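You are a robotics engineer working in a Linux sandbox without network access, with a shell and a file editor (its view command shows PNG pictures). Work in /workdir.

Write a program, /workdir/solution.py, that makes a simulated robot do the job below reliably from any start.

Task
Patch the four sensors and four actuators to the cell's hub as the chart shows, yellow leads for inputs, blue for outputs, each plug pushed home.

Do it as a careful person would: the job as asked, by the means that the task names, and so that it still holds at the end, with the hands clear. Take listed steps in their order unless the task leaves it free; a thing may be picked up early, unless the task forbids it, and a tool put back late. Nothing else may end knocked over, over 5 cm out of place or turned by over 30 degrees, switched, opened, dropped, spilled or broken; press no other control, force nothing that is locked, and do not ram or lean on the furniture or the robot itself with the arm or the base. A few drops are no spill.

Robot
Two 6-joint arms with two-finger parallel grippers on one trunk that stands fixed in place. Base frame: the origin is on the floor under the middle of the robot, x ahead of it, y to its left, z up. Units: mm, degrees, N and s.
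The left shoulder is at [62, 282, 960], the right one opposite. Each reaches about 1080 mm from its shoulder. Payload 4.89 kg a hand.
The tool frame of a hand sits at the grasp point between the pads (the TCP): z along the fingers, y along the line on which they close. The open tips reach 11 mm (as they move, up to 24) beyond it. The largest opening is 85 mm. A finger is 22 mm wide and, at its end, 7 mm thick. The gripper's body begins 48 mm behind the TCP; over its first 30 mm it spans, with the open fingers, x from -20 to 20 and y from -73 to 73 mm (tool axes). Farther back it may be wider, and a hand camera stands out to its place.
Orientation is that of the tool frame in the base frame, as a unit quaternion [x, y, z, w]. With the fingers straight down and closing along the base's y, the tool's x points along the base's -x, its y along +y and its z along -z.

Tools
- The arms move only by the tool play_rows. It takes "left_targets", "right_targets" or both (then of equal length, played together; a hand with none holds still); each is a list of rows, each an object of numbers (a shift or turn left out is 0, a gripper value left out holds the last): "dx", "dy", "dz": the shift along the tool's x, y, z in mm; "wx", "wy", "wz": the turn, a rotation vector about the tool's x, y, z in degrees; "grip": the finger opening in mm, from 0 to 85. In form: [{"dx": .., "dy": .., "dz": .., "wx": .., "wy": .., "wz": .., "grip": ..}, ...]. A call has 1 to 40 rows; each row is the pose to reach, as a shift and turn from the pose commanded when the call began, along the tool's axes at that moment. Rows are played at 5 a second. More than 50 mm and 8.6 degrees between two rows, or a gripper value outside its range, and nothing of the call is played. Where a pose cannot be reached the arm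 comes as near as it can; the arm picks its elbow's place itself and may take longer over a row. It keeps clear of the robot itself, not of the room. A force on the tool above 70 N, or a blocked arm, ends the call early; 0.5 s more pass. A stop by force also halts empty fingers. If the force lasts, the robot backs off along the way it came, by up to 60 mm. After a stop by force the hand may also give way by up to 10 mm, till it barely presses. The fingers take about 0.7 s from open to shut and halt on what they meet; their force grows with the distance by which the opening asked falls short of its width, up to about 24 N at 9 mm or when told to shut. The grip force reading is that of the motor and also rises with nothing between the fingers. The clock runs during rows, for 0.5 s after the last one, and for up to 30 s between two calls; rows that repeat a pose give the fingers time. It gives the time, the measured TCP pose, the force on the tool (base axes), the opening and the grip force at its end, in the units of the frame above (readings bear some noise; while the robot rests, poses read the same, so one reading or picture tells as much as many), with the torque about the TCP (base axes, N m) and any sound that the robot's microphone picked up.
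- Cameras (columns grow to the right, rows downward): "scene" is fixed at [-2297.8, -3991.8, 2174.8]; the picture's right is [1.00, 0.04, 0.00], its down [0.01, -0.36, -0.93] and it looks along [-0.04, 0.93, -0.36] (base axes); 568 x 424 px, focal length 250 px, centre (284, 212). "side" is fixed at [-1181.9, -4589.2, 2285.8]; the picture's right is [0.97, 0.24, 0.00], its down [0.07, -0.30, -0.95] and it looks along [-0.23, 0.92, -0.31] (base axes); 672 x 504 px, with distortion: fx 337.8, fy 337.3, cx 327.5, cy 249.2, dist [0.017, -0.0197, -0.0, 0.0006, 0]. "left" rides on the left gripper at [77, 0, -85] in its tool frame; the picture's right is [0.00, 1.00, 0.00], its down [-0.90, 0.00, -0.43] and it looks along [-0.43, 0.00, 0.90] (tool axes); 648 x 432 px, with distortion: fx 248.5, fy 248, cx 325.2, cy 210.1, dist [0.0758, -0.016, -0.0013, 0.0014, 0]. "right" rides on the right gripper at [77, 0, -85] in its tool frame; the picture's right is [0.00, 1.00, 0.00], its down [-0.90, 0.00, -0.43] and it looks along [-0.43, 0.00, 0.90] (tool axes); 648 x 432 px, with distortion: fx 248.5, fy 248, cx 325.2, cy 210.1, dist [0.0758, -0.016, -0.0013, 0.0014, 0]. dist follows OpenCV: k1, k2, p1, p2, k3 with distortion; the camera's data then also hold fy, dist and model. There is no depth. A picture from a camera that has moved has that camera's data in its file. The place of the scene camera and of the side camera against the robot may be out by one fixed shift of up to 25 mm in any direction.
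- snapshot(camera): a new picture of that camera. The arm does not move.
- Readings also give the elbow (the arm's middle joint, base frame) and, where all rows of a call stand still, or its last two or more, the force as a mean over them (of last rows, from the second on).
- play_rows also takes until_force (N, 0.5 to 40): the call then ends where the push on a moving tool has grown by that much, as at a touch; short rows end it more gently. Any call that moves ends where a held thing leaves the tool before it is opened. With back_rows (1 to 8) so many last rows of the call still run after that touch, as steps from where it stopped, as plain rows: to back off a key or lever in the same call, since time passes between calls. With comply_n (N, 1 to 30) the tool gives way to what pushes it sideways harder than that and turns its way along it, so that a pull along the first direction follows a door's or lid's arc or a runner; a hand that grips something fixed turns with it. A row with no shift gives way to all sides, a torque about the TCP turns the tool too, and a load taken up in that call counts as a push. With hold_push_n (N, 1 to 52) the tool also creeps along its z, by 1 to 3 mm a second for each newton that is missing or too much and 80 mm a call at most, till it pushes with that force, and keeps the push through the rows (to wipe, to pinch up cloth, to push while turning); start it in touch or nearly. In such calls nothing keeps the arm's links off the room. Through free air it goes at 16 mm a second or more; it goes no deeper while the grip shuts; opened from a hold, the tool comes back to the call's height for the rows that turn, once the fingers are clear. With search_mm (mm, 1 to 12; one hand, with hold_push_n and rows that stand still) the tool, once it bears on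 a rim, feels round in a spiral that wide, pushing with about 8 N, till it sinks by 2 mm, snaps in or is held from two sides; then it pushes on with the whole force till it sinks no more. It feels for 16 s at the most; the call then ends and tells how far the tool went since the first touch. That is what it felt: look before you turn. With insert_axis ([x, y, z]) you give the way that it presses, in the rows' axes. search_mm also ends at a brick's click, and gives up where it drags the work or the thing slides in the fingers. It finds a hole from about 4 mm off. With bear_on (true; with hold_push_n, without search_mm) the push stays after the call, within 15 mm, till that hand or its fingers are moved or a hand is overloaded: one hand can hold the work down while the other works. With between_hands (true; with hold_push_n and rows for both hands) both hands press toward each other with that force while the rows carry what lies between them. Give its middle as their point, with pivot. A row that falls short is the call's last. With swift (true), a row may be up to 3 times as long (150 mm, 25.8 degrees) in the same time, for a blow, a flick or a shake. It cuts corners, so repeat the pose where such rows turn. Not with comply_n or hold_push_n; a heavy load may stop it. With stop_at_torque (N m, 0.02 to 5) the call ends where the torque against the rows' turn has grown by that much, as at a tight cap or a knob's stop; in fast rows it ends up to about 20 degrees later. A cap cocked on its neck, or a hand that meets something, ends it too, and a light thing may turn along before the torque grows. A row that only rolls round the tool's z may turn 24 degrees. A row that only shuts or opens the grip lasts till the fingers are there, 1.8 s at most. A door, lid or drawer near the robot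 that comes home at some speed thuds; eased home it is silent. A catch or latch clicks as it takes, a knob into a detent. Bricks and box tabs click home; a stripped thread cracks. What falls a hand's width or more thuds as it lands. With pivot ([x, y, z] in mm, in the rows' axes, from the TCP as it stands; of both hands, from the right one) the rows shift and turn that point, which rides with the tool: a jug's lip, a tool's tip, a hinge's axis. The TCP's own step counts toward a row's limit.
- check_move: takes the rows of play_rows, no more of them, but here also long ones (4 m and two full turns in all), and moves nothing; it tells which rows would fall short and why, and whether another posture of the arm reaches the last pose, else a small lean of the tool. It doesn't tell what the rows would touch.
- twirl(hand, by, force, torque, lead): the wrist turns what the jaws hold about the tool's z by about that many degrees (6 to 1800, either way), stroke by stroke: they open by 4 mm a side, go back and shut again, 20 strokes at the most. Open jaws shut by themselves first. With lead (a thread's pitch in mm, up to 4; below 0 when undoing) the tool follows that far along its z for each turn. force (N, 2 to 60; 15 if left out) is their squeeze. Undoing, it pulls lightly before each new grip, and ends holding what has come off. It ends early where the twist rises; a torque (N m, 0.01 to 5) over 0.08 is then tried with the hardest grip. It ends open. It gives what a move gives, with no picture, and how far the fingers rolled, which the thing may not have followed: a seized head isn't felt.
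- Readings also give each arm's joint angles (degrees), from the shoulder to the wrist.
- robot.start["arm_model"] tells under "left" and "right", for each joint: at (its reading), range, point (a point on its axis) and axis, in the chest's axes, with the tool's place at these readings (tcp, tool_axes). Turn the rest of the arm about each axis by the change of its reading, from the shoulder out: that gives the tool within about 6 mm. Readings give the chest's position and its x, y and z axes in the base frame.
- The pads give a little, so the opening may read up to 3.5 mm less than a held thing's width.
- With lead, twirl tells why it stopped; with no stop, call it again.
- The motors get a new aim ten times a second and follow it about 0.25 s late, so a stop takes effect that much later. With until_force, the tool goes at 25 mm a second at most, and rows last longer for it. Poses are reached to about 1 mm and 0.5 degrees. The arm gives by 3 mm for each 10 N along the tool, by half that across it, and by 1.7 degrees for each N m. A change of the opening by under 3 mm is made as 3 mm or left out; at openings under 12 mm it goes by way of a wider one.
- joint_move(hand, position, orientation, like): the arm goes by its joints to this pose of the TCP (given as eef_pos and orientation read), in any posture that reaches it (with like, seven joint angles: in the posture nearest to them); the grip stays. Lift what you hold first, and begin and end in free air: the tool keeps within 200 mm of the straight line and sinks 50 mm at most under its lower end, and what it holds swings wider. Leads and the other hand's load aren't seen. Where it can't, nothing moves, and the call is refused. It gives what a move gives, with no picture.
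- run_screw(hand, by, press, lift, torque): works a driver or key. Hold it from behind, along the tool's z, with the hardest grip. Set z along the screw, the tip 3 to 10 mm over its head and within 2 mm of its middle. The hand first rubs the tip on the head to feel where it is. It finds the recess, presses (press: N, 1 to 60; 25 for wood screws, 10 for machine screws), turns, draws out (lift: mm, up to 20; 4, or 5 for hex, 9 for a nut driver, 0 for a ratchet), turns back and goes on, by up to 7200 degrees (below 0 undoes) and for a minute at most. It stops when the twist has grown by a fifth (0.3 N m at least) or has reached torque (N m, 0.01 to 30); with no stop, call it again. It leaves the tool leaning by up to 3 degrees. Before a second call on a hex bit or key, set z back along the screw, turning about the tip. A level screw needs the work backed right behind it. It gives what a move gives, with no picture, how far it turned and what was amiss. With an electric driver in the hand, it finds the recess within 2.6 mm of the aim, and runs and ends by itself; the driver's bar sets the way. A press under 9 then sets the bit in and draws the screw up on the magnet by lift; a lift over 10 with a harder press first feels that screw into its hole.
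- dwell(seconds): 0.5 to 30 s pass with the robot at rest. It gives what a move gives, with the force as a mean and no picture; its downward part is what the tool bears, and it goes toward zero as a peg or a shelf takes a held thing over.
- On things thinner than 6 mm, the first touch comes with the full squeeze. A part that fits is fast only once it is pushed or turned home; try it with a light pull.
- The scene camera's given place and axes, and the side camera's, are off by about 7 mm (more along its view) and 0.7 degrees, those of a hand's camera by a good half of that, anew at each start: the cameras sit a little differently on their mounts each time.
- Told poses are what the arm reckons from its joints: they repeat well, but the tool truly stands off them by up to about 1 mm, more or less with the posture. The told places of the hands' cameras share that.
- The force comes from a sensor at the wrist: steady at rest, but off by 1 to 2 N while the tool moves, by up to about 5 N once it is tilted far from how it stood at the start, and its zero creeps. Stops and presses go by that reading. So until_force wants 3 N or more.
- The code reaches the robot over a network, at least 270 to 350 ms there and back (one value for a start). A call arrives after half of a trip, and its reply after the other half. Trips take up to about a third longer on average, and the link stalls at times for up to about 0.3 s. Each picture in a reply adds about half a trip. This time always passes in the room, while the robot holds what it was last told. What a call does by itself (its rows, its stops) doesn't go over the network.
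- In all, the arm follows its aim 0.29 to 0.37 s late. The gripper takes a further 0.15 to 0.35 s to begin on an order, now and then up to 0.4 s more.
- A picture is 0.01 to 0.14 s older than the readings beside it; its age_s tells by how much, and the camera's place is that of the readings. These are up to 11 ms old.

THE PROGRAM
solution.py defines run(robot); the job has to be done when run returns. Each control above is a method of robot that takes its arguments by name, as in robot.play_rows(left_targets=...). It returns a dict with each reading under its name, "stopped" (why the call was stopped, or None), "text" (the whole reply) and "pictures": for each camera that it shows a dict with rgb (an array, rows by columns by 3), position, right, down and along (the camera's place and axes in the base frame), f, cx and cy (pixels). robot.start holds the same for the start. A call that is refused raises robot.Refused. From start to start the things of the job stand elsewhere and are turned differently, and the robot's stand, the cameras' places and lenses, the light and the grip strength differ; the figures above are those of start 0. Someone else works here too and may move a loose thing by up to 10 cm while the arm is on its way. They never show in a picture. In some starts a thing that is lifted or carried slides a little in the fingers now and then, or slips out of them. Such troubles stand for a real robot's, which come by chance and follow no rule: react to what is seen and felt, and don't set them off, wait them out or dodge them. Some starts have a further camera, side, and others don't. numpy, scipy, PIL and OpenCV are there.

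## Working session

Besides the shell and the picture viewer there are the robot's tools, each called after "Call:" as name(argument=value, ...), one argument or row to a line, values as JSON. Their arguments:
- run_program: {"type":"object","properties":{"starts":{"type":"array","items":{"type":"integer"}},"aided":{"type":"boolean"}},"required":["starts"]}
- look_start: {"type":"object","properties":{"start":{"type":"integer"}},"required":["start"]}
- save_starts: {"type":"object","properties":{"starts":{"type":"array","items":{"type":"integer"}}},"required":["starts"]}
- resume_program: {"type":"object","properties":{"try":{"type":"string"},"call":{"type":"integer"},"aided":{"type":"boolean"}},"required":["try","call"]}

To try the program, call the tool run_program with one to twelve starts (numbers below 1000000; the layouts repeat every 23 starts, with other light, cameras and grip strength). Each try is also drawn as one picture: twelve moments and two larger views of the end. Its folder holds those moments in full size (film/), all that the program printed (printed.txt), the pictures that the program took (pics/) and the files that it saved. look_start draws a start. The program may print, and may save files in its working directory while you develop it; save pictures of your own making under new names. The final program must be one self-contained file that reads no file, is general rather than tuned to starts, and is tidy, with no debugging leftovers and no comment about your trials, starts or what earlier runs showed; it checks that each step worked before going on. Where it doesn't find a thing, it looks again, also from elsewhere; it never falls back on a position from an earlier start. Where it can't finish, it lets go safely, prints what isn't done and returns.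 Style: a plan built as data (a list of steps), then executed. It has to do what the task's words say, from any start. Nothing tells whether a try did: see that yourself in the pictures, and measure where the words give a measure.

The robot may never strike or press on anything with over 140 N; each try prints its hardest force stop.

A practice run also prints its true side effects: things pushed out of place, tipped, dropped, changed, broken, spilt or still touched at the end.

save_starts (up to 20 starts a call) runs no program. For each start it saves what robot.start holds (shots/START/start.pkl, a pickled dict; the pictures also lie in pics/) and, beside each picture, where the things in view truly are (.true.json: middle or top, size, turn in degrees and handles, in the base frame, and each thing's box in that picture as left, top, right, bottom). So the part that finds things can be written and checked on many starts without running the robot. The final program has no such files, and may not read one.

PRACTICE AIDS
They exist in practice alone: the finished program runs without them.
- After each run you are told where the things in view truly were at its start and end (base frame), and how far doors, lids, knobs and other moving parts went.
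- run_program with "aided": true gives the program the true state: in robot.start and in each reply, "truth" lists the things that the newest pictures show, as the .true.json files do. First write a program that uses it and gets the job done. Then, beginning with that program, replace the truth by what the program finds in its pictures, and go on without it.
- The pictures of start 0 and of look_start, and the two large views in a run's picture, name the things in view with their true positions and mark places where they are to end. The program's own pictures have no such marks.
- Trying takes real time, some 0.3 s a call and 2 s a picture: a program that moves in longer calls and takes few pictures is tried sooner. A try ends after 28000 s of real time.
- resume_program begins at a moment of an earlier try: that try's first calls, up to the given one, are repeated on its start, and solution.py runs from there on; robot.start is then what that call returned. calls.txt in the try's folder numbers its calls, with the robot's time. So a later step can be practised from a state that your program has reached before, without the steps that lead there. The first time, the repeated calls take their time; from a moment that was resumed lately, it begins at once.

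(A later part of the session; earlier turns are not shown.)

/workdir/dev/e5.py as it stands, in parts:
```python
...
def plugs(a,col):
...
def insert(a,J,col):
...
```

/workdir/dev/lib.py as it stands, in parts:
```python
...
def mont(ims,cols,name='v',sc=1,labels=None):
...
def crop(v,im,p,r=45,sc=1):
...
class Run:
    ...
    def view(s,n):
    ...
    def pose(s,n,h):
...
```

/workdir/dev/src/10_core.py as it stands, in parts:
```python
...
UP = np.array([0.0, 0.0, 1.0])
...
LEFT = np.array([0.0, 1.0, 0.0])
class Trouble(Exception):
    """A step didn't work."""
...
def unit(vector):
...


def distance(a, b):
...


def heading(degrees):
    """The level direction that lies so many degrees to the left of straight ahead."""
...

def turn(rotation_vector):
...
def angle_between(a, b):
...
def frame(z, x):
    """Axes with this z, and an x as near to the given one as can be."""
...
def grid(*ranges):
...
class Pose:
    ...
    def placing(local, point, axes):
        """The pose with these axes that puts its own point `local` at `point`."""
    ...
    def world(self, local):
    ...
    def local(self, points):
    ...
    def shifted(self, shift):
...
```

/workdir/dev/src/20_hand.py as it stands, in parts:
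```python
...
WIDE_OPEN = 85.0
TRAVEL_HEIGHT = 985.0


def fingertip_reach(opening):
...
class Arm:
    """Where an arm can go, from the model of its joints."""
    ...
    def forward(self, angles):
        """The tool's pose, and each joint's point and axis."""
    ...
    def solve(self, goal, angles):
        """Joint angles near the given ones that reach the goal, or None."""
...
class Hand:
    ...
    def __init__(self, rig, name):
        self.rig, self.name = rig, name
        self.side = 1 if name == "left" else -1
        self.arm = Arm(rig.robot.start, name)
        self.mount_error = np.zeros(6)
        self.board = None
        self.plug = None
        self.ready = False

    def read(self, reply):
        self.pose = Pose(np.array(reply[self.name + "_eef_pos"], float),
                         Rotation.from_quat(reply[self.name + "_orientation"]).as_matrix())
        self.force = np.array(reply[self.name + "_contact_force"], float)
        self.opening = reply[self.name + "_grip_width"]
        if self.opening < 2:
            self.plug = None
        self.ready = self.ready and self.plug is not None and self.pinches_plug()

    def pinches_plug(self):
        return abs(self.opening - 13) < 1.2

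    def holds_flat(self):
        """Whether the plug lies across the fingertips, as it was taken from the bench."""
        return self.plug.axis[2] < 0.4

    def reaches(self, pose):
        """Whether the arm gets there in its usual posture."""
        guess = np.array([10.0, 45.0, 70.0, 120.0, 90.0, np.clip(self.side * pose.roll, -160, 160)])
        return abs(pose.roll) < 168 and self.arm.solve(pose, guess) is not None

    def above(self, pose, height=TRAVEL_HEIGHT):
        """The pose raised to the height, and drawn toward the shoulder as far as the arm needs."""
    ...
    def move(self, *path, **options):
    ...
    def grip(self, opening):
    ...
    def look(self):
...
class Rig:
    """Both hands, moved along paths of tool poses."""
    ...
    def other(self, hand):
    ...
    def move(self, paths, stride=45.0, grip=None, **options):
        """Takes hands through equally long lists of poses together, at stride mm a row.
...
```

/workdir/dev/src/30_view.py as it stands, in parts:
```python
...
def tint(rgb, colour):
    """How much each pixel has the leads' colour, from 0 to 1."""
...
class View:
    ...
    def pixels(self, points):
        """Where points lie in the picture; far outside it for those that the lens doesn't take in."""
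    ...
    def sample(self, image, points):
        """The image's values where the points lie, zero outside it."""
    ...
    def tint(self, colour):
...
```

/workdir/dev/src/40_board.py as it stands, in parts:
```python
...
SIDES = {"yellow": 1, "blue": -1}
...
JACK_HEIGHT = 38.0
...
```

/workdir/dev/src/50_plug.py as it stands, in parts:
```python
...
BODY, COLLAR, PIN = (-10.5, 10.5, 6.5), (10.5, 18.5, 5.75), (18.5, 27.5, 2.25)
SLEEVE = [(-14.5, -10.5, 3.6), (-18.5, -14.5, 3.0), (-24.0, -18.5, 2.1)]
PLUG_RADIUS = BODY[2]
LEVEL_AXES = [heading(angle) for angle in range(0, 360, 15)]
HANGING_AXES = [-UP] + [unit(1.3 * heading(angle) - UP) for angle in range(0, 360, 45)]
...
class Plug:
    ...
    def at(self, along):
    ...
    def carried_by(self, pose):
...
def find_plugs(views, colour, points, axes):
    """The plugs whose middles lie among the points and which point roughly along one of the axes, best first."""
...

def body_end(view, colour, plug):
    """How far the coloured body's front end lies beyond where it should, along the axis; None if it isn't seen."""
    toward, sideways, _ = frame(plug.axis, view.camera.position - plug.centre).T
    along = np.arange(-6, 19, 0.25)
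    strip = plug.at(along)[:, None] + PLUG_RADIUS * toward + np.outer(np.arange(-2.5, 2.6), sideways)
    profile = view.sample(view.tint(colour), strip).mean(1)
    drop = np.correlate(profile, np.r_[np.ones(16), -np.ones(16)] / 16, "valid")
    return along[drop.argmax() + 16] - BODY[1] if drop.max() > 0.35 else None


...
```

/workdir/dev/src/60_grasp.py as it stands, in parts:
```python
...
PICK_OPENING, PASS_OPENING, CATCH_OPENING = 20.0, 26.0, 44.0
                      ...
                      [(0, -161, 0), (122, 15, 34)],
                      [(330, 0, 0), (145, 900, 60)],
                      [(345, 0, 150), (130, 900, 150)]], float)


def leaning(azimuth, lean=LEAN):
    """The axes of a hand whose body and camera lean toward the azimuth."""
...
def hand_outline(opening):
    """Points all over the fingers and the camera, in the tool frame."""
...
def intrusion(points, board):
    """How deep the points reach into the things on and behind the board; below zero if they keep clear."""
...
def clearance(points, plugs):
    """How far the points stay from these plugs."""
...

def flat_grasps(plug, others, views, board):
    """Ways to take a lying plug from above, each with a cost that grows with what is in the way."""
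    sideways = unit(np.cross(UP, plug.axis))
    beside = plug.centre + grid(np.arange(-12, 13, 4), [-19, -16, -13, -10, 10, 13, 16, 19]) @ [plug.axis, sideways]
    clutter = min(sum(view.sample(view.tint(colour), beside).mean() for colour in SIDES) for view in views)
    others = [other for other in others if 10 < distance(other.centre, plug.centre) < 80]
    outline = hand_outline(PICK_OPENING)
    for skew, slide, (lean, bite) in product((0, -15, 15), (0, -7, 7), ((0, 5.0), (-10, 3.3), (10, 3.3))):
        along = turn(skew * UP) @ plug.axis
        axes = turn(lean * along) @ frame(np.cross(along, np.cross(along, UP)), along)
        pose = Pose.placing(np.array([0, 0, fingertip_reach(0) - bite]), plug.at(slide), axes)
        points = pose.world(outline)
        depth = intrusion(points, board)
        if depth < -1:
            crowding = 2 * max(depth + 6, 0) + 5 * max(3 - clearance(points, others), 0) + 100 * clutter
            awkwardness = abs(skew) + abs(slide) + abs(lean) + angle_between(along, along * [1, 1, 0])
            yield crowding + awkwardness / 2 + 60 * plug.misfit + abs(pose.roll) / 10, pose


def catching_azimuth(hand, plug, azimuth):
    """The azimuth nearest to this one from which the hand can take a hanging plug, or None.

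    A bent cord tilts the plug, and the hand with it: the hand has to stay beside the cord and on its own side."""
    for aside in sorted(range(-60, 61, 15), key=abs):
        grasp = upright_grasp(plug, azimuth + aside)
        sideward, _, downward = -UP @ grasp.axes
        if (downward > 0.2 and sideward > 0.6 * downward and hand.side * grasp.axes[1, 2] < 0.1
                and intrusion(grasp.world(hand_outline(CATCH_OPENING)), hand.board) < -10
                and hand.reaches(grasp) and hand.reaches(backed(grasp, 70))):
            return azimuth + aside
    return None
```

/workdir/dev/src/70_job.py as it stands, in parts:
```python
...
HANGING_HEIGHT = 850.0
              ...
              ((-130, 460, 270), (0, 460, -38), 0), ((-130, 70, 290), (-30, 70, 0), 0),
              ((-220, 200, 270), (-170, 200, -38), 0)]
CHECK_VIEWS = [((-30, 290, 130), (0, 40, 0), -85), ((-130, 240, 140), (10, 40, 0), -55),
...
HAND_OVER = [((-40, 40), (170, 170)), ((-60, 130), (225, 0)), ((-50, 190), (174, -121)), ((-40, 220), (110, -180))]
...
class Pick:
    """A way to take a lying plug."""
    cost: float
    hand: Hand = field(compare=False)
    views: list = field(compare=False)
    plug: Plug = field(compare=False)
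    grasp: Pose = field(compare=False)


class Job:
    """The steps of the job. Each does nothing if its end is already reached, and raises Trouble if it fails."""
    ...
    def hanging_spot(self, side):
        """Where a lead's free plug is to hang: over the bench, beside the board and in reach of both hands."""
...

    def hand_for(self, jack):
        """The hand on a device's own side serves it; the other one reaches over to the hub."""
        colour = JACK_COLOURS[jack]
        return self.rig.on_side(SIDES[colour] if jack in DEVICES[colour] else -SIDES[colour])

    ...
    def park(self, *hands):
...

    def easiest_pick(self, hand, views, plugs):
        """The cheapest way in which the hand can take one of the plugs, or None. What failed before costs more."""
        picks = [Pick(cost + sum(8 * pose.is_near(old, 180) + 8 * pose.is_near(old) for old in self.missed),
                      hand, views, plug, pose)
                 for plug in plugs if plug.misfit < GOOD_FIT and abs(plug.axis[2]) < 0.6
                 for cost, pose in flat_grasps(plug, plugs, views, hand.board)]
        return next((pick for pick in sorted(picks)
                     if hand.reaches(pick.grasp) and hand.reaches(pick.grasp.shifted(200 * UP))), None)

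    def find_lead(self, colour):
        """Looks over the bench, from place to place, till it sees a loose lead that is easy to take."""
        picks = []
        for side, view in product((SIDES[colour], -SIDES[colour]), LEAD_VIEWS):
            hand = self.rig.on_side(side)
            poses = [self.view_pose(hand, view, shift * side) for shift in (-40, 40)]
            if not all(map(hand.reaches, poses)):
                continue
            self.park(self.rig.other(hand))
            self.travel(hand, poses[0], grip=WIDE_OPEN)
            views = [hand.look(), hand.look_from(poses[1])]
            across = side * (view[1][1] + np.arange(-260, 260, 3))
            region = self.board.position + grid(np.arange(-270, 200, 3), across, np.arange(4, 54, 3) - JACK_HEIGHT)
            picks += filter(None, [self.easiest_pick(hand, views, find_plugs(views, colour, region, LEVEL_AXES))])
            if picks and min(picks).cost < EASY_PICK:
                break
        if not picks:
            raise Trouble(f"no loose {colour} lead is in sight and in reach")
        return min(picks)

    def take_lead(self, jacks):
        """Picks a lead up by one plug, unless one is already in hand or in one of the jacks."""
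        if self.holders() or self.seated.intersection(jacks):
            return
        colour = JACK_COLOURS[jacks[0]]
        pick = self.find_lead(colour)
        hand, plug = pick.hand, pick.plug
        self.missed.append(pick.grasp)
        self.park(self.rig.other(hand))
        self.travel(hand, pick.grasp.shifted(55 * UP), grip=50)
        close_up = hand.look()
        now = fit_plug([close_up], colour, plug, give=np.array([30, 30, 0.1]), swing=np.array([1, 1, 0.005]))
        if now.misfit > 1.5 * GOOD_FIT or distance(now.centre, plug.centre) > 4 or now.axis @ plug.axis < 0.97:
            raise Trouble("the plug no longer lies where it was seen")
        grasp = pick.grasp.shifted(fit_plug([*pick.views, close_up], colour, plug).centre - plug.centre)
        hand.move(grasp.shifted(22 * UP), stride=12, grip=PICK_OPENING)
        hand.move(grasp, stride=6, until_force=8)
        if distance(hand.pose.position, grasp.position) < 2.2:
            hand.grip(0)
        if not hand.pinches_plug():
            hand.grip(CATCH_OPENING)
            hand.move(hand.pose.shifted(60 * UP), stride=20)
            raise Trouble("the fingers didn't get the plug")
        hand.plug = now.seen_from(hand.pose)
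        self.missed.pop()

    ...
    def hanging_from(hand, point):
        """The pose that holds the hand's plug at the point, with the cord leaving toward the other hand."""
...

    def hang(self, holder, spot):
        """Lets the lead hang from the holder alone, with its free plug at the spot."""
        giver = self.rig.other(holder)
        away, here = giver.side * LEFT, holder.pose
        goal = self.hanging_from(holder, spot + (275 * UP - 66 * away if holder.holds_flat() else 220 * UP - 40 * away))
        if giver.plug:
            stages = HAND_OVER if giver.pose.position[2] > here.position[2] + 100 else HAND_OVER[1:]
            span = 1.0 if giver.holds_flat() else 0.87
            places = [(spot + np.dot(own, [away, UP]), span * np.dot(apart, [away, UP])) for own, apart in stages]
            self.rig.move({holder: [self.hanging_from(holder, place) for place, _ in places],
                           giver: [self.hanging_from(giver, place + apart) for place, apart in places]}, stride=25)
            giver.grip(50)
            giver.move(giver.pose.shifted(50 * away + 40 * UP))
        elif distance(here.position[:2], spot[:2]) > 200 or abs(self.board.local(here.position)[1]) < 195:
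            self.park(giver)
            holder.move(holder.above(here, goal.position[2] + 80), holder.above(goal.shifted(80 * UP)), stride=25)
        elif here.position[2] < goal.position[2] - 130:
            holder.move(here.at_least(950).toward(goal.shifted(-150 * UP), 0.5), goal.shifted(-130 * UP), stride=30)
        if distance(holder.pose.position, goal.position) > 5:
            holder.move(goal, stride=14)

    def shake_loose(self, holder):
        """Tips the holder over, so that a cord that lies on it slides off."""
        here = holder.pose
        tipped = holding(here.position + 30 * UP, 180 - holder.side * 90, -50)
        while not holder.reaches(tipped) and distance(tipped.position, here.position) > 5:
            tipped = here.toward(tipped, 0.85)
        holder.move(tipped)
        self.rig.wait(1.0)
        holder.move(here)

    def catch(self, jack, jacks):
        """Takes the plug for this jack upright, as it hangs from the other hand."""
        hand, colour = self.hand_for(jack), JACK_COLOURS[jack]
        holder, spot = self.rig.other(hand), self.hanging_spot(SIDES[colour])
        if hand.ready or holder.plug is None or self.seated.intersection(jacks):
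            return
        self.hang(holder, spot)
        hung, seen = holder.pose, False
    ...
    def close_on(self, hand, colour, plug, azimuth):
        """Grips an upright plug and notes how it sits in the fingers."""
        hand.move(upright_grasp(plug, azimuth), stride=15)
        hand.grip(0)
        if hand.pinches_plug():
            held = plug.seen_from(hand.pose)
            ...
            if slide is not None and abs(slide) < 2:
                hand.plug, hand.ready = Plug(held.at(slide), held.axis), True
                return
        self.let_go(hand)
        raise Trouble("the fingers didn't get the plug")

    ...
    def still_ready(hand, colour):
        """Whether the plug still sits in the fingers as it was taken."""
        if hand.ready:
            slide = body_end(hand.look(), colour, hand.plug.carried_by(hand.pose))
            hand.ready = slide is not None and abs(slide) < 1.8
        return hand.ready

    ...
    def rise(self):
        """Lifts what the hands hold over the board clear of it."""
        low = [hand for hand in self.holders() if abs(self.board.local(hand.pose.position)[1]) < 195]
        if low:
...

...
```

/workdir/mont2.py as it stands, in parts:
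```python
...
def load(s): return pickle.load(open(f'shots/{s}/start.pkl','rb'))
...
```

View /workdir/view/v.png

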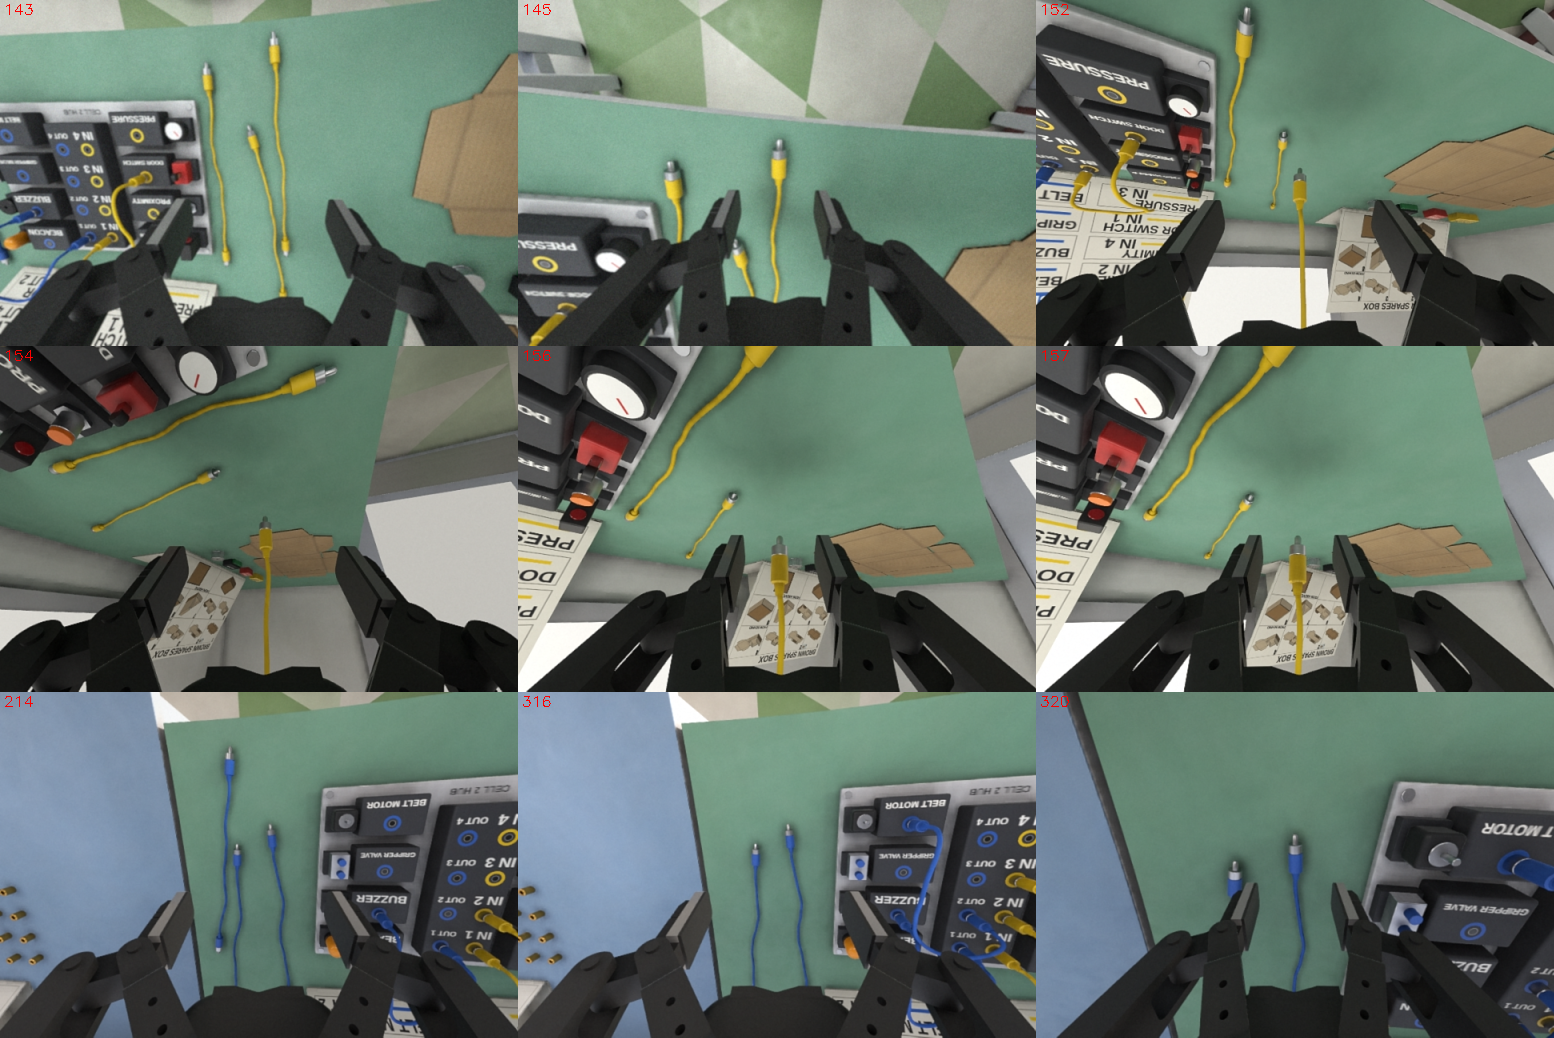

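```bash
cd /workdir/dev; ls ../shots | head -30 | tr '\n' ' '; cat > q6.py <<'E'
from lib import *
import json,collections
st=pickle.load(open('/workdir/shots/'+sorted(os.listdir('/workdir/shots'))[0]+'/start.pkl','rb'))
class Rb: start=st
rig=Rig(Rb)
print(st['arm_model']['left']['range'])
for pitch in (0,15,25,35):
  for z in (765,850,965,1100):
    row=[]
    for y in (0,150,300,450,600):
        xs=[x for x in range(800,1300,10) if rig.left.reaches(Pose(np.array([x,y,z],float),leaning(180,pitch)))]
        row.append(max(xs) if xs else None)
    print(pitch,z,row)
D=collections.defaultdict(list)
for d in sorted(glob.glob('/workdir/shots/*')):
    seen={}
    for f in glob.glob(d+'/pics/*.true.json')+glob.glob(d+'/*.true.json'):
        j=json.load(open(f)); j=j if isinstance(j,list) else j.get('things',j)
        for t in j:
            if 'plug' in t['name'] or 'lead' in t['name']: continue
            seen[t['name']]=t
    for k,t in seen.items(): D[k].append((t.get('centre') or t.get('top'),t.get('size')))
for k,v in D.items():
    c=np.array([x[0] for x in v]); 
    if c[:,2].mean()>700 and c[:,0].mean()>500 and c[:,0].mean()<1400 and abs(c[:,1]).mean()<1000: print(k,len(v),c.min(0),c.max(0),v[0][1])
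E
python3 q6.py
```

```text
0 1 10 11 12 13 14 15 16 17 18 19 2 20 21 22 3 4 5 6 7 8 9 [[-170.0, 170.0], [-95.0, 112.0], [0.0, 0.0], [2.0, 164.0], [-66.0, 273.0], [-170.0, 170.0], [-175.0, 175.0]]
0 765 [870, 930, 960, 970, 950]
0 850 [860, 920, 960, 960, 950]
0 965 [830, 890, 930, 940, 920]
0 1100 [None, 830, 870, 880, 860]
15 765 [930, 990, 1030, 1030, 1020]
15 850 [920, 990, 1020, 1030, 1010]
15 965 [900, 960, 1000, 1000, 990]
15 1100 [840, 910, 950, 960, 940]
25 765 [960, 1030, 1060, 1070, 1050]
25 850 [960, 1020, 1060, 1060, 1050]
25 965 [940, 1000, 1040, 1050, 1030]
25 1100 [890, 960, 990, 1000, 980]
35 765 [990, 1050, 1090, 1090, 1080]
35 850 [990, 1050, 1090, 1090, 1080]
35 965 [980, 1040, 1070, 1080, 1060]
35 1100 [940, 1000, 1040, 1050, 1030]
```

```bash
cd /workdir/dev; find ../shots/3 -type f | head; ls ../pics 2>/dev/null | head -5; f=$(find ../shots/3 ../pics -name '*true.json' 2>/dev/null| head -1); head -c 700 $f
```

```text
../shots/3/start.pkl
../shots/3/pics/000_scene.png
../shots/3/pics/000_left.json
../shots/3/pics/000_left.png
../shots/3/pics/000_side.true.json
../shots/3/pics/000_scene.json
../shots/3/pics/000_scene.true.json
../shots/3/pics/000_right.true.json
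../shots/3/pics/000_right.png
../shots/3/pics/000_left.true.json
{"time_s": 0.0, "things": [{"name": "yellow lead", "centre": [811.0, 223.0, 743.0], "corners": [[947.0, 219.0, 746.0], [947.0, 219.0, 746.0], [675.0, 230.0, 746.0], [675.0, 230.0, 746.0]], "top_z": 746.0}, {"name": "yellow plug", "centre": [655.0, 231.0, 746.0], "size": [13.0, 13.0, 46.0], "yaw": -92.0, "tilt": 90, "foot_top_z": [739.0, 754.0]}, {"name": "yellow plug", "centre": [968.0, 218.0, 746.0], "size": [13.0, 13.0, 46.0], "yaw": -92.0, "tilt": 90, "foot_top_z": [739.0, 754.0]}, {"name": "yellow lead", "centre": [797.0, 262.0, 743.0], "corners": [[661.0, 262.0, 746.0], [933.0, 263.0, 746.0], [933.0, 263.0, 746.0], [661.0, 262.0, 746.0]], "top_z": 746.0}, {"name": "yellow plug", "centre
```

```bash
cd /workdir/dev; cat > q6.py <<'E'
from lib import *
import json,collections
D=collections.defaultdict(list); near=[]
for d in sorted(glob.glob('/workdir/shots/*')):
    seen={}
    for f in glob.glob(d+'/pics/*.true.json'):
        for t in json.load(open(f))['things']:
            if 'plug' in t['name'] or 'lead' in t['name']: continue
            seen[t['name']]=t
    for k,t in seen.items(): D[k].append((t.get('centre') or t.get('top'),t.get('size'),t.get('foot_top_z')))
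for k,v in D.items():
    v=[x for x in v if x[0]]
    if not v: continue
    c=np.array([x[0] for x in v]); 
    if c[:,2].mean()>700 and c[:,0].mean()>500 and c[:,0].mean()<1400 and abs(c[:,1]).mean()<1100: print(k,len(v),c.min(0),c.max(0),v[0][1],v[0][2])
E
python3 q6.py | cut -c1-150 | head -50
```

```text
(no output)
```

```bash
cd /workdir/dev; python3 - <<'E'
import json,glob,collections
c=collections.Counter()
for f in glob.glob('/workdir/shots/*/pics/*.true.json'):
    for t in json.load(open(f))['things']: c[t['name']]+=1
print(c)
E
python3 - <<'E'
import sys; sys.path.insert(0,'/workdir/dev')
from lib import *
ims=[];lab=[]
for name in ('015_start15','015_start18','015_start19','015_start20','015_start21','015_start22'):
    R=Run(name); n=[n for n in R.file if n<27][-1]; ims.append(R.view(n).rgb[::-1,::-1]); lab.append(name)
mont(ims,3,labels=lab,sc=.8)
E
```

```text
Counter({'yellow plug': 728, 'yellow lead': 368, 'blue plug': 192, 'blue lead': 184})
```

View /workdir/view/v.png

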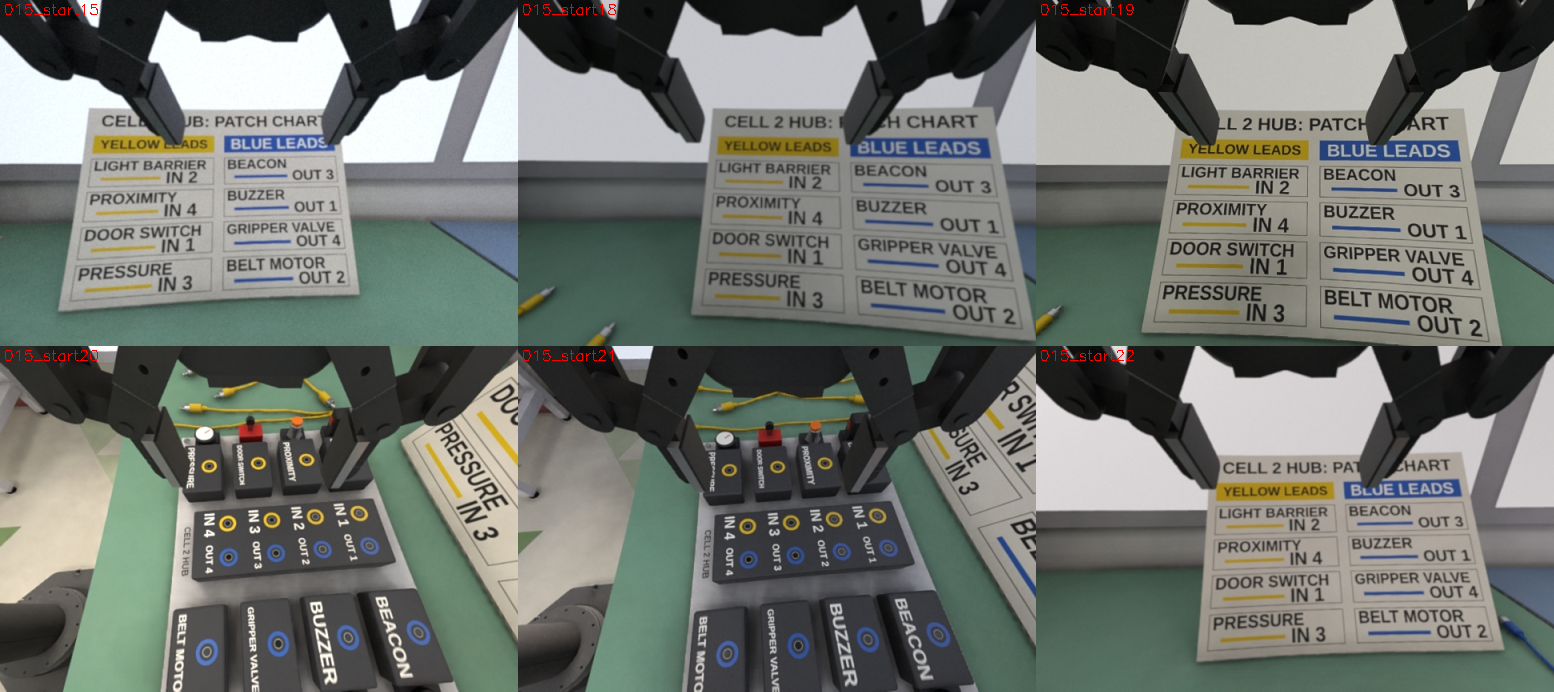

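```bash
cd /workdir/dev; cat > q7.py <<'E'
from lib import *
R=Run('015_start19')
st=pickle.load(open('/workdir/shots/19/start.pkl','rb'))
class Rb: start=st
rig=Rig(Rb); h=rig.left
for n in (268,270,303,306):
    r=R.by[n][3]
    if 'left_joint angles' not in r: print(n,list(r)[:12]); continue
    a=np.array(r['left_joint angles']); tool,pts,ax=h.arm.forward(a[Arm.JOINTS])
    print(n,a,'tcp',tool.position,'z',tool.axes[:,2],'x',tool.axes[:,0],'elbow',r['left_elbow']); print(pts[2:].round(), ax[2:].round(2))
    if n==270: print(r['text'][:900]); print(R.by[n][2]['left_targets'][-1],len(R.by[n][2]['left_targets']))
print(R.boards['left'].position)
E
python3 q7.py; grep -h "forearm\|blocked" ../runs/01[3-5]*/dev.log | cut -c1-200
```

```text
268 [ 27.6  50.    0.   65.3 138.2  63.3 -46.9] tcp [ 706.44 -192.02  905.54] z [ 0.1  -0.56 -0.82] x [-0.14  0.81 -0.57] elbow [344.9, 263.1, 1232.9]
[[ 346.  263. 1233.]
 [ 660.   99. 1066.]
 [ 601.  -14. 1066.]
 [ 692. -113. 1022.]] [[ 0.46  0.89 -0.  ]
 [-0.46 -0.89  0.  ]
 [ 0.82 -0.43  0.39]
 [-0.1   0.56  0.82]]
270 [ 22.6  65.    0.   74.6 197.6  38.9   7.7] tcp [ 694.27 -193.36  845.53] z [ 0.19 -0.92 -0.33] x [-0.6   0.16 -0.79] elbow [413.2, 264.9, 1139.9]
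[[ 413.  265. 1140.]
 [ 648.  168.  841.]
 [ 599.   50.  841.]
 [ 667.  -62.  893.]] [[ 0.38  0.92 -0.  ]
 [-0.38 -0.92  0.  ]
 [ 0.49 -0.2   0.85]
 [-0.19  0.92  0.33]]
time_s: 572.1
left_eef_pos: [694.2, -193.4, 846.0]
left_orientation: [0.31, 0.755, -0.478, 0.324]
left_contact_force: [1.5, -1.1, -2.0]
left_torque: [-0.2, 0.02, -0.2]
left_grip_width: 44.4
left_grip_force: 0.1
left_joint angles: [22.6, 65.0, 0.0, 74.6, 197.6, 38.9, 7.7]
left_elbow: [413.2, 264.9, 1139.9]
right_eef_pos: [759.7, -300.9, 1078.3]
right_orientation: [0.864, -0.401, -0.277, -0.126]
right_contact_force: [0.1, -0.7, 0.5]
right_torque: [0.07, -0.01, 0.01]
right_grip_width: 12.8
right_grip_force: 26.5
right_joint angles: [-8.9, 46.0, 0.0, 34.0, 51.6, 67.8, -144.7]
right_elbow: [363.0, -459.9, 1255.1]
left joints allow a turn about the tool's z of: [180.0, -160.0]
the left forearm leant on something, up to 72 N
chest position: [0.1, -0.0, 960.1]
chest axes: [[1.0, 0.0, 0.0], [0.0, 1.0, 0.0], [0.0, 0.0, 1.0]]
hardest press of base, trunk or arm so far: 34 N
stops so far: 1
stopped 
{'dx': 13.888, 'dy': 8.146, 'dz': 65.496, 'wx': 10.264, 'wy': -38.611, 'wz': -35.806, 'grip': 44.0} 10
303 [ 25.7  65.5   0.   70.9 197.   48.8  25.9] tcp [ 712.08 -219.64  850.27] z [ 0.3  -0.88 -0.37] x [-0.77  0.   -0.64] elbow [404.9, 245.9, 1137.0]
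[[ 406.  246. 1136.]
 [ 649.  129.  853.]
 [ 594.   14.  853.]
 [ 669.  -95.  903.]] [[ 0.43  0.9   0.  ]
 [-0.43 -0.9  -0.  ]
 [ 0.44 -0.21  0.87]
 [-0.3   0.88  0.37]]
306 [ 26.1  67.    0.   63.1 188.4  49.1  24.5] tcp [ 738.95 -238.48  862.69] z [ 0.29 -0.87 -0.4 ] x [-0.77  0.03 -0.63] elbow [408.0, 242.0, 1125.9]
[[ 408.  242. 1126.]
 [ 678.  110.  874.]
 [ 622.   -5.  874.]
 [ 698. -115.  919.]] [[ 0.44  0.9   0.  ]
 [-0.44 -0.9  -0.  ]
 [ 0.47 -0.23  0.85]
 [-0.29  0.87  0.4 ]]
[825.73   9.03 778.85]
[270 572]     play_rows [] stopped in row 10 (left hand): the arm was blocked (forearm on something outside) the left forearm leant on something, up to 72 N | hardest press of base, trunk or arm so fa
[270 572] == TASK patch BELT MOTOR to OUT 2 False patch BELT MOTOR to OUT 2: a move was stopped: stopped in row 10 (left hand): the arm was blocked (forearm on something outside); the commanded pose i
```

```bash
cd /workdir/dev; cat > q8.py <<'E'
from lib import *
import re,collections
st=pickle.load(open('/workdir/shots/19/start.pkl','rb'))
class Rb: start=st
rig=Rig(Rb)
E=collections.defaultdict(list)
for d in sorted(glob.glob('/workdir/runs/01[45]_start*')):
    R=Run(os.path.basename(d)); low=[]
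    for l in R.L:
        for h in rig.hands:
            if h.name+'_joint angles' in l[3] and h.name+'_targets' in l[2]:
                a=np.array(l[3][h.name+'_joint angles']); t,p,_=h.arm.forward(a[Arm.JOINTS])
                low.append((round(p[2:,2].min()),l[0],round(distance(t.position,l[3][h.name+'_eef_pos']))))
    print(os.path.basename(d),sorted(low)[:3],max(x[2] for x in low),end=' ')
    L=open(d+'/dev.log').read().split('\n'); out=[]
    for i,l in enumerate(L):
        m=re.search(r'^\[(\d+) (\d+)\] push_home \((\w+),Pose\[(.*)\]r(-?\d+)',l)
        if m:
            home=np.array(m[4].split(),float); n=int(m[1]); h=m[3]
            j=next(k for k in range(i,len(L)) if '-> push_home' in L[k]); ok='True' in L[j]; n1=int(re.match(r'\[(\d+)',L[j])[1])
            r=R.by[n+2][3]; p=R.pose(n1,h); off=p.position-home
            x=unit(p.axes[:,0]*[1,1,0]); y=np.cross(x,UP)
            went=re.search(r'first touch: (\[.*?\])',r['text'])
            dt=r['time_s']-R.by[n+1][3]['time_s']
            E[h,abs(int(m[5]))>30].append((off@x,off@y,off[2],dt,n1-n-2,ok))
    print()
for k,v in E.items():
    v=np.array(v,float); ok=v[:,5]>0
    print(k,len(v),'mean',v[ok,:3].mean(0),'sd',v[ok,:3].std(0),'dt',np.percentile(v[:,3],[10,50,75,90]),'second',v[:,4].sum(),'fail',(~ok).sum())
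    print(v[(v[:,4]>0)|~ok])
E
python3 q8.py
```

```text
014_start10 [(905, 247, 1), (906, 137, 1), (906, 195, 1)] 1 
014_start11 [(905, 137, 0), (906, 35, 1), (906, 36, 1)] 2 
014_start12 [(907, 137, 1), (907, 138, 1), (907, 193, 1)] 2 
014_start13 [(906, 36, 1), (907, 137, 0), (907, 138, 1)] 2 
014_start14 [(905, 290, 1), (905, 392, 1), (906, 86, 1)] 1 
014_start15 [(906, 144, 0), (906, 145, 0), (906, 257, 1)] 2 
014_start16 [(906, 137, 1), (906, 138, 0), (906, 393, 0)] 2 
014_start17 [(906, 93, 0), (906, 94, 0), (906, 201, 1)] 2 
015_start15 [(906, 145, 0), (906, 246, 1), (907, 35, 1)] 2 
015_start18 [(906, 190, 1), (906, 191, 1), (906, 343, 1)] 2 
015_start19 [(841, 270, 0), (853, 303, 1), (874, 306, 0)] 2 
015_start20 [(906, 240, 0), (906, 241, 1), (906, 291, 1)] 2 
015_start21 [(906, 220, 1), (906, 221, 1), (906, 373, 0)] 2 
015_start22 [(906, 35, 0), (906, 36, 1), (906, 296, 1)] 2 
015_start26 [(907, 35, 0), (907, 36, 1), (907, 86, 1)] 2 
015_start34 [(904, 393, 1), (905, 394, 1), (906, 35, 1)] 2 
('right', False) 63 mean [ 0.93 -0.02 -0.51] sd [0.88 0.55 0.38] dt [4.3  5.1  5.55 7.86] second 4.0 fail 0
[[ 1.44 -0.61 -0.4   8.1   1.    1.  ]
 [ 0.83 -0.34 -0.7   7.7   1.    1.  ]
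 [ 1.23 -0.97 -0.5   8.5   1.    1.  ]
 [ 1.88 -1.51 -0.2   7.9   1.    1.  ]]
('left', True) 64 mean [ 0.58  0.27 -1.07] sd [0.74 1.06 0.51] dt [3.83 4.7  5.2  8.77] second 3.0 fail 1
[[ 1.8   0.89  1.7  11.5   1.    0.  ]
 [ 2.04 -0.41 -3.1  17.9   1.    1.  ]
 [ 0.82 -1.18 -1.7  17.8   1.    1.  ]]
('left', False) 66 mean [ 0.93 -0.07 -0.76] sd [0.69 0.56 0.59] dt [4.1  4.75 5.4  8.95] second 7.0 fail 4
[[ 2.01 -0.01 -1.5  18.    1.    1.  ]
 [-0.24 -0.27 -1.2  17.8   1.    1.  ]
 [ 0.77 -0.64 -3.4  18.    1.    1.  ]
 [ 3.16  0.93  4.5   8.9   1.    0.  ]
 [ 2.39 -1.01  3.3   9.5   1.    0.  ]
 [ 3.92  0.56  2.5  17.8   1.    0.  ]
 [ 3.06 -1.52  3.5   8.7   1.    0.  ]]
('right', True) 65 mean [ 0.75 -0.2  -0.76] sd [0.78 0.97 0.36] dt [4.18 4.7  5.2  8.76] second 6.0 fail 3
[[ 0.9  -0.2  -1.1  17.8   1.    1.  ]
 [-0.02 -1.48 -0.1  17.8   1.    1.  ]
 [-0.33 -0.73 -1.5  17.8   1.    1.  ]
 [ 3.    2.2   3.6   9.3   1.    0.  ]
 [ 1.89  2.55  1.6   9.2   1.    0.  ]
 [ 2.85  0.3   4.    8.1   1.    0.  ]]
```

```bash
cd /workdir/dev; python3 - <<'E'
p='src/20_hand.py'; s=open(p).read()
s=s.replace('''TRAVEL_HEIGHT = 985.0
''','''TRAVEL_HEIGHT = 985.0
LOWEST_WRIST = 925.0
''')
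s=s.replace('''        """Whether the arm gets there in its usual posture."""
        guess = np.array([10.0, 45.0, 70.0, 120.0, 90.0, np.clip(self.side * pose.roll, -160, 160)])
        return abs(pose.roll) < 168 and self.arm.solve(pose, guess) is not None
''','''        """Whether the arm gets there in its usual posture, with its wrist clear of the things on the bench."""
        guess = np.array([10.0, 45.0, 70.0, 120.0, 90.0, np.clip(self.side * pose.roll, -160, 160)])
        angles = self.arm.solve(pose, guess) if abs(pose.roll) < 168 else None
        return angles is not None and self.arm.forward(angles)[1][2:5, 2].min() > LOWEST_WRIST
''')
s=s.replace('''        self.ready = self.ready and self.plug is not None and self.pinches_plug()

    def pinches_plug(self):
        return abs(self.opening - 13) < 1.2

    def holds_flat(self):
        """Whether the plug lies across the fingertips, as it was taken from the bench."""
        return self.plug.axis[2] < 0.4
''','''        self.ready = self.ready and self.plug is not None and self.pinches(2 * PLUG_RADIUS)

    def pinches(self, width):
        return abs(self.opening - width) < 1.2

    def holds_flat(self):
        """Whether the lead lies across the fingertips, as it was taken from the bench."""
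        return self.plug.axis[2] < 0.4

    def stub(self):
        """How much of the lead's length sticks out beyond the fingers."""
        return float(np.linalg.norm(self.plug.centre[:2]))
''')
s=s.replace('''        self.ready = False

    def read''','''        self.ready = False
        self.slid = 0.0

    def read''')
open(p,'w').write(s)

p='src/50_plug.py'; s=open(p).read()
s=s.replace('''PLUG_RADIUS = BODY[2]
''','''PLUG_RADIUS, CORD_RADIUS = BODY[2], 2.0
''')
s=s.replace('''def body_end(view''','''def trace_cord(views, colour, plug, height):
    """Follows a lying plug's cord at this height. Gives points 12 mm apart, each with the way toward the plug."""
    point, toward = plug.at(-20) * [1, 1, 0] + height * UP, unit(plug.axis * [1, 1, 0])
    for _ in range(6):
        ways = turn(np.outer(np.arange(-36, 37, 2), UP)) @ toward
        points = point - ways[:, None] * np.arange(6, 21, 2)[:, None]
        strengths = np.min([view.sample(view.tint(colour), points).mean(1) for view in views], axis=0)
        if strengths.max() < 0.4:
            return
        toward = unit(np.maximum(strengths - 0.8 * strengths.max(), 0) @ ways)
        point = point - 12 * toward
        yield point, toward


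def body_end(view''')
open(p,'w').write(s)

p='src/60_grasp.py'; s=open(p).read()
s=s.replace('''                      [(330, 0, 0), (145, 900, 60)],
                      [(345, 0, 150), (130, 900, 150)]], float)
''','''                      [(330, 0, 0), (145, 240, 60)],
                      [(345, 0, 150), (130, 240, 150)],
                      [(400, 0, 150), (110, 900, 190)]], float)
# Hands over a lying lead: turned by (skew, lean, pitch), the fingertips reaching so far below a plug's axis.
PICK_TURNS = [(skew, lean, pitch, bite) for skew in (0, -15, 15)
              for lean, pitch, bite in ((0, 0, 5.0), (-10, 0, 3.3), (10, 0, 3.3), (0, 15, 2.4), (0, 30, 0.0))]
''')
a=s.index('def flat_grasps'); b=s.index('def catching_azimuth')
s=s[:a]+'''def clutter(views, point, axis):
    """The share of the fingertips' places beside this point of a lying lead that other leads take up."""
    spots = grid(np.arange(-12, 13, 4), [-19, -16, -13, -10, 10, 13, 16, 19]) @ [axis, unit(np.cross(UP, axis))]
    return min(sum(view.sample(view.tint(colour), point + spots).mean() for colour in SIDES) for view in views)


def flat_grasps(colour, plug, others, views, board):
    """Ways to take a lying lead from above, by its plug or else by the cord behind it.

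    Each is a cost that grows with what is in the way, a pose, and the width of what the fingers will close on."""
    bench = board.position[2] - JACK_HEIGHT
    others = [other for other in others if 10 < distance(other.centre, plug.centre) < 150]
    places = [(abs(slide) / 2, plug.at(slide), plug.axis, PLUG_RADIUS) for slide in (0, -7, 7)]
    if plug.centre[2] < bench + 10:
        places += [(20 + 2 * n, point + 2 * UP, axis, CORD_RADIUS)
                   for n, (point, axis) in enumerate(trace_cord(views, colour, plug, bench + CORD_RADIUS))]
    outline = hand_outline(PICK_OPENING)
    for cost, point, axis, radius in places:
        cost += 100 * clutter(views, point, axis) + 60 * plug.misfit + angle_between(axis, axis * [1, 1, 0]) / 2
        for skew, lean, pitch, bite in PICK_TURNS:
            along = turn(skew * UP) @ axis
            axes = turn(lean * along) @ frame(np.cross(along, np.cross(along, UP)), along) @ turn(-pitch * LEFT)
            pose = Pose.placing(np.array([0, 0, fingertip_reach(0) - bite]), point, axes)
            points = pose.world(outline)
            depth = intrusion(points, board)
            if depth < -1 and (radius == PLUG_RADIUS or lean == pitch == 0):
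                crowding = 2 * max(depth + 6, 0) + 5 * max(3 - clearance(points, others), 0)
                yield cost + crowding + (abs(skew) + abs(lean) + pitch) / 2 + abs(pose.roll) / 10, pose, 2 * radius


'''+s[b:]
open(p,'w').write(s)

p='src/70_job.py'; s=open(p).read()
s=s.replace('''    grasp: Pose = field(compare=False)
''','''    grasp: Pose = field(compare=False)
    width: float = field(compare=False)
''')
s=s.replace('''              ((-220, 200, 270), (-170, 200, -38), 0)]''','''              ((-220, 200, 270), (-170, 200, -38), 0), ((30, 320, 200), (230, 320, -38), 0)]''')
s=s.replace("def easiest_pick(self, hand, views, plugs)","def easiest_pick(self, hand, colour, views, plugs)")
s=s.replace('''                      hand, views, plug, pose)''','''                      hand, views, plug, pose, width)''')
s=s.replace("for cost, pose in flat_grasps(plug, plugs, views, hand.board)]","for cost, pose, width in flat_grasps(colour, plug, plugs, views, hand.board)]")
s=s.replace("pick.grasp.shifted(200 * UP)","pick.grasp.shifted(60 * UP)")
s=s.replace('''grid(np.arange(-270, 200, 3), across''','''grid(np.arange(-270, 270, 3), across''')
s=s.replace('''            picks += filter(None, [self.easiest_pick(hand, views, find_plugs(views, colour, region, LEVEL_AXES))])
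''','''            plugs = find_plugs(views, colour, region, LEVEL_AXES)
            picks += filter(None, [self.easiest_pick(hand, colour, views, plugs)])
''')
s=s.replace('''        if not hand.pinches_plug():
            hand.grip(CATCH_OPENING)''','''        if not hand.pinches(pick.width):
            hand.grip(CATCH_OPENING)''')
s=s.replace('''raise Trouble("the fingers didn't get the plug")
        hand.plug = now''','''raise Trouble("the fingers didn't get the lead")
        hand.plug = now''')
s=s.replace("if hand.pinches_plug():","if hand.pinches(2 * PLUG_RADIUS):")
a=s.index('    def hang('); b=s.index('    def shake_loose')
s=s[:a]+'''    def hang(self, holder, spot):
        """Lets the lead hang from the holder alone, with its free plug at the spot."""
        giver = self.rig.other(holder)
        inward, upward = (66, 280 - holder.stub()) if holder.holds_flat() else (40, 220)
        goal = self.hanging_from(holder, spot + upward * UP - inward * giver.side * LEFT)
        if giver.plug:
            self.hand_over(giver, holder, spot)
        elif holder.holds_flat() and holder.pose.position[2] < HANGING_HEIGHT:
            self.lift(holder, goal, spot)
        elif distance(holder.pose.position[:2], spot[:2]) > 200 or self.is_over_board(holder.pose.position):
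            self.park(giver)
            clear = goal.position[2] + 80
            holder.move(holder.above(holder.pose, clear), holder.above(goal, clear), stride=25)
        if distance(holder.pose.position, goal.position) > 5:
            holder.move(goal, stride=14)

    def lift(self, holder, goal, spot):
        """Raises a lead from the bench along its own line, so that it doesn't sweep the others."""
        here = holder.pose
        foot = here.position - 90 * holder.plug.carried_by(here).axis
        over = goal.shifted((foot - spot) * [1, 1, 0])
        height = goal.position[2] + 80 * any(map(self.is_over_board, np.linspace(foot, spot, 10)))
        low = holder.above(over.shifted(-130 * UP), 0)
        holder.move(holder.above(here, here.position[2] + 70), holder.above(here.toward(low, 0.4), here.position[2] + 150), low, stride=30)
        holder.move(holder.above(over, height), holder.above(goal, height), stride=14)

    def hand_over(self, giver, holder, spot):
        """Takes the holder above the giver, which then lets go."""
        away = giver.side * LEFT
        stages = HAND_OVER if giver.pose.position[2] > holder.pose.position[2] + 100 else HAND_OVER[1:]
        span = 1 - giver.stub() / 270 if giver.holds_flat() else 0.87
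        places = [(spot + np.dot(own, [away, UP]), span * np.dot(apart, [away, UP])) for own, apart in stages]
        self.rig.move({holder: [self.hanging_from(holder, place) for place, _ in places],
                       giver: [self.hanging_from(giver, place + apart) for place, apart in places]}, stride=25)
        giver.grip(50)
        giver.move(giver.pose.shifted(50 * away + 40 * UP))

'''+s[b:]
s=s.replace('''    def hand_for(self, jack):''','''    def is_over_board(self, point):
        return abs(self.board.local(point)[1]) < 195

    def hand_for(self, jack):''')
s=s.replace("if abs(self.board.local(hand.pose.position)[1]) < 195]","if self.is_over_board(hand.pose.position)]")
s=s.replace('''                hand.plug, hand.ready = Plug(held.at(slide), held.axis), True
''','''                hand.plug, hand.ready, hand.slid = Plug(held.at(slide), held.axis), True, slide
''')
s=s.replace('''        """Whether the plug still sits in the fingers as it was taken."""
        if hand.ready:
            slide = body_end(hand.look(), colour, hand.plug.carried_by(hand.pose))
            hand.ready = slide is not None and abs(slide) < 1.8
        return hand.ready''','''        """Notes how far the plug has slid in the fingers, and tells whether it can still be pushed home."""
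        if hand.ready:
            slide = body_end(hand.look(), colour, hand.plug.carried_by(hand.pose))
            hand.ready = slide is not None and -3.5 < hand.slid + slide < 5.5
            if hand.ready:
                hand.plug, hand.slid = Plug(hand.plug.at(slide), hand.plug.axis), hand.slid + slide
        return hand.ready''')
open(p,'w').write(s)
E
cat > q9.py <<'E'
from lib import *
st=pickle.load(open('/workdir/shots/19/start.pkl','rb'))
class Rb: start=st
job=Job(Rb); rig=job.rig
for name,ns,colour in (('015_start19',(429,431),'yellow'),('015_start19',(433,435),'yellow'),('015_start19',(437,439),'yellow'),('015_start21',(419,421),'blue'),('015_start15',(29,31),'yellow'),('014_start15',(241,243),'yellow')):
    R=Run(name); vs=[R.view(n) for n in ns]; h=getattr(rig,vs[0].hand); h.board=job.board=R.boards[h.name]
    region=job.board.position+grid(np.arange(-270,270,3),h.side*(280+np.arange(-260,260,3)),np.arange(4,54,3)-38)
    t=time.time(); plugs=find_plugs(vs,colour,region,LEVEL_AXES); t1=time.time()
    pk=job.easiest_pick(h,colour,vs,plugs)
    print(name,ns,'%.1f %.1f'%(t1-t,time.time()-t1),pk and (round(pk.cost),pk.plug.centre,pk.plug.misfit,pk.grasp.position,pk.grasp.axes[:,2],pk.grasp.roll,pk.width))
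    im=cv2.resize(vs[1].rgb,None,fx=2,fy=2,interpolation=cv2.INTER_CUBIC)
    for p in plugs:
        for q,_ in trace_cord(vs,colour,p,job.board.position[2]-36): cv2.circle(im,tuple(((vs[1].pixels(q)+.5)*2).astype(int)),2,(255,0,0),-1)
    globals().setdefault('ims',[]).append(crop(vs[1],im,pk.plug.centre if pk else plugs[0].centre,r=110,sc=2))
mont(ims,3)
# kinked catches
for by in (-90,10,110):
  job.board=Pose(np.array([825.7,by,778.5]),np.eye(3))
  for h in rig.hands:
    h.board=job.board
    for side in (1,-1):
        spot=job.hanging_spot(side); az=180-h.side*(70 if h.side==side else 45)
        print(by,h.name[0],side,*[''.join('#' if catching_azimuth(h,Plug(spot,np.sin(np.radians(t))*heading(a)-np.cos(np.radians(t))*UP),az) is not None else '.' for a in range(0,360,20)) for t in (0,20,35,50,65)])
E
python3 q9.py
```

```text
015_start19 (429, 431) 7.6 0.0 None
015_start19 (433, 435) 5.7 0.8 (20, array([1000.74,  370.36,  746.91]), 0.163478206676839, array([996.02, 367.97, 767.85]), array([ 0.22,  0.11, -0.97]), 26.931425716337248, 13.0)
015_start19 (437, 439) 2.5 0.4 (19, array([1000.34,  370.74,  747.65]), 0.17016260802541064, array([997.91, 373.5 , 768.02]), array([ 0.12, -0.13, -0.98]), 29.06676127172676, 13.0)
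015_start21 (419, 421) 7.8 1.6 (39, array([763.95, -88.42, 747.44]), 0.10469888178171151, array([ 846.  , -129.75,  763.27]), array([ 0.,  0., -1.]), -26.344650006041384, 4.0)
015_start15 (29, 31) 5.2 7.0 (6, array([653.77, 274.65, 747.38]), 0.09935783847471392, array([653.86, 274.65, 766.38]), array([-0., -0., -1.]), 1.135841451238634, 13.0)
014_start15 (241, 243) 5.6 2.5 (26, array([703.54, 329.23, 746.63]), 0.09701039888474774, array([735.38, 332.08, 763.77]), array([ 0.,  0., -1.]), 4.892152197143567, 4.0)
-90 l 1 ################## #####.############ ####...########### .........#####..## ..........###.....
-90 l -1 ################## ####.....######### ####......#####..# ...........#...... ..................
-90 r 1 ################## ############.##### ##..######.....### .......##......... ........#.........
-90 r -1 ################## #############.#### ############...### .##..#####........ .....####.........
10 l 1 ################## #####.############ ####...########### .........#####..## ..........###.....
10 l -1 ################## ######..########## ####.....######..# ..........##...... ..................
10 r 1 ################## ##########...##### ##..######.....### .......#.......... ..................
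10 r -1 ################## #############.#### ############...### .##..#####........ ......###.........
110 l 1 ################## #####.############ ####...########### .........#####..## ..........####....
110 l -1 ################## ######.########### ####.....######..# ..........##...... ..........#.......
110 r 1 ################## ##########.....### ##..#####......### .......#.......... ..................
110 r -1 ################## #############.#### ############...### .##..#####........ ......###.........
```

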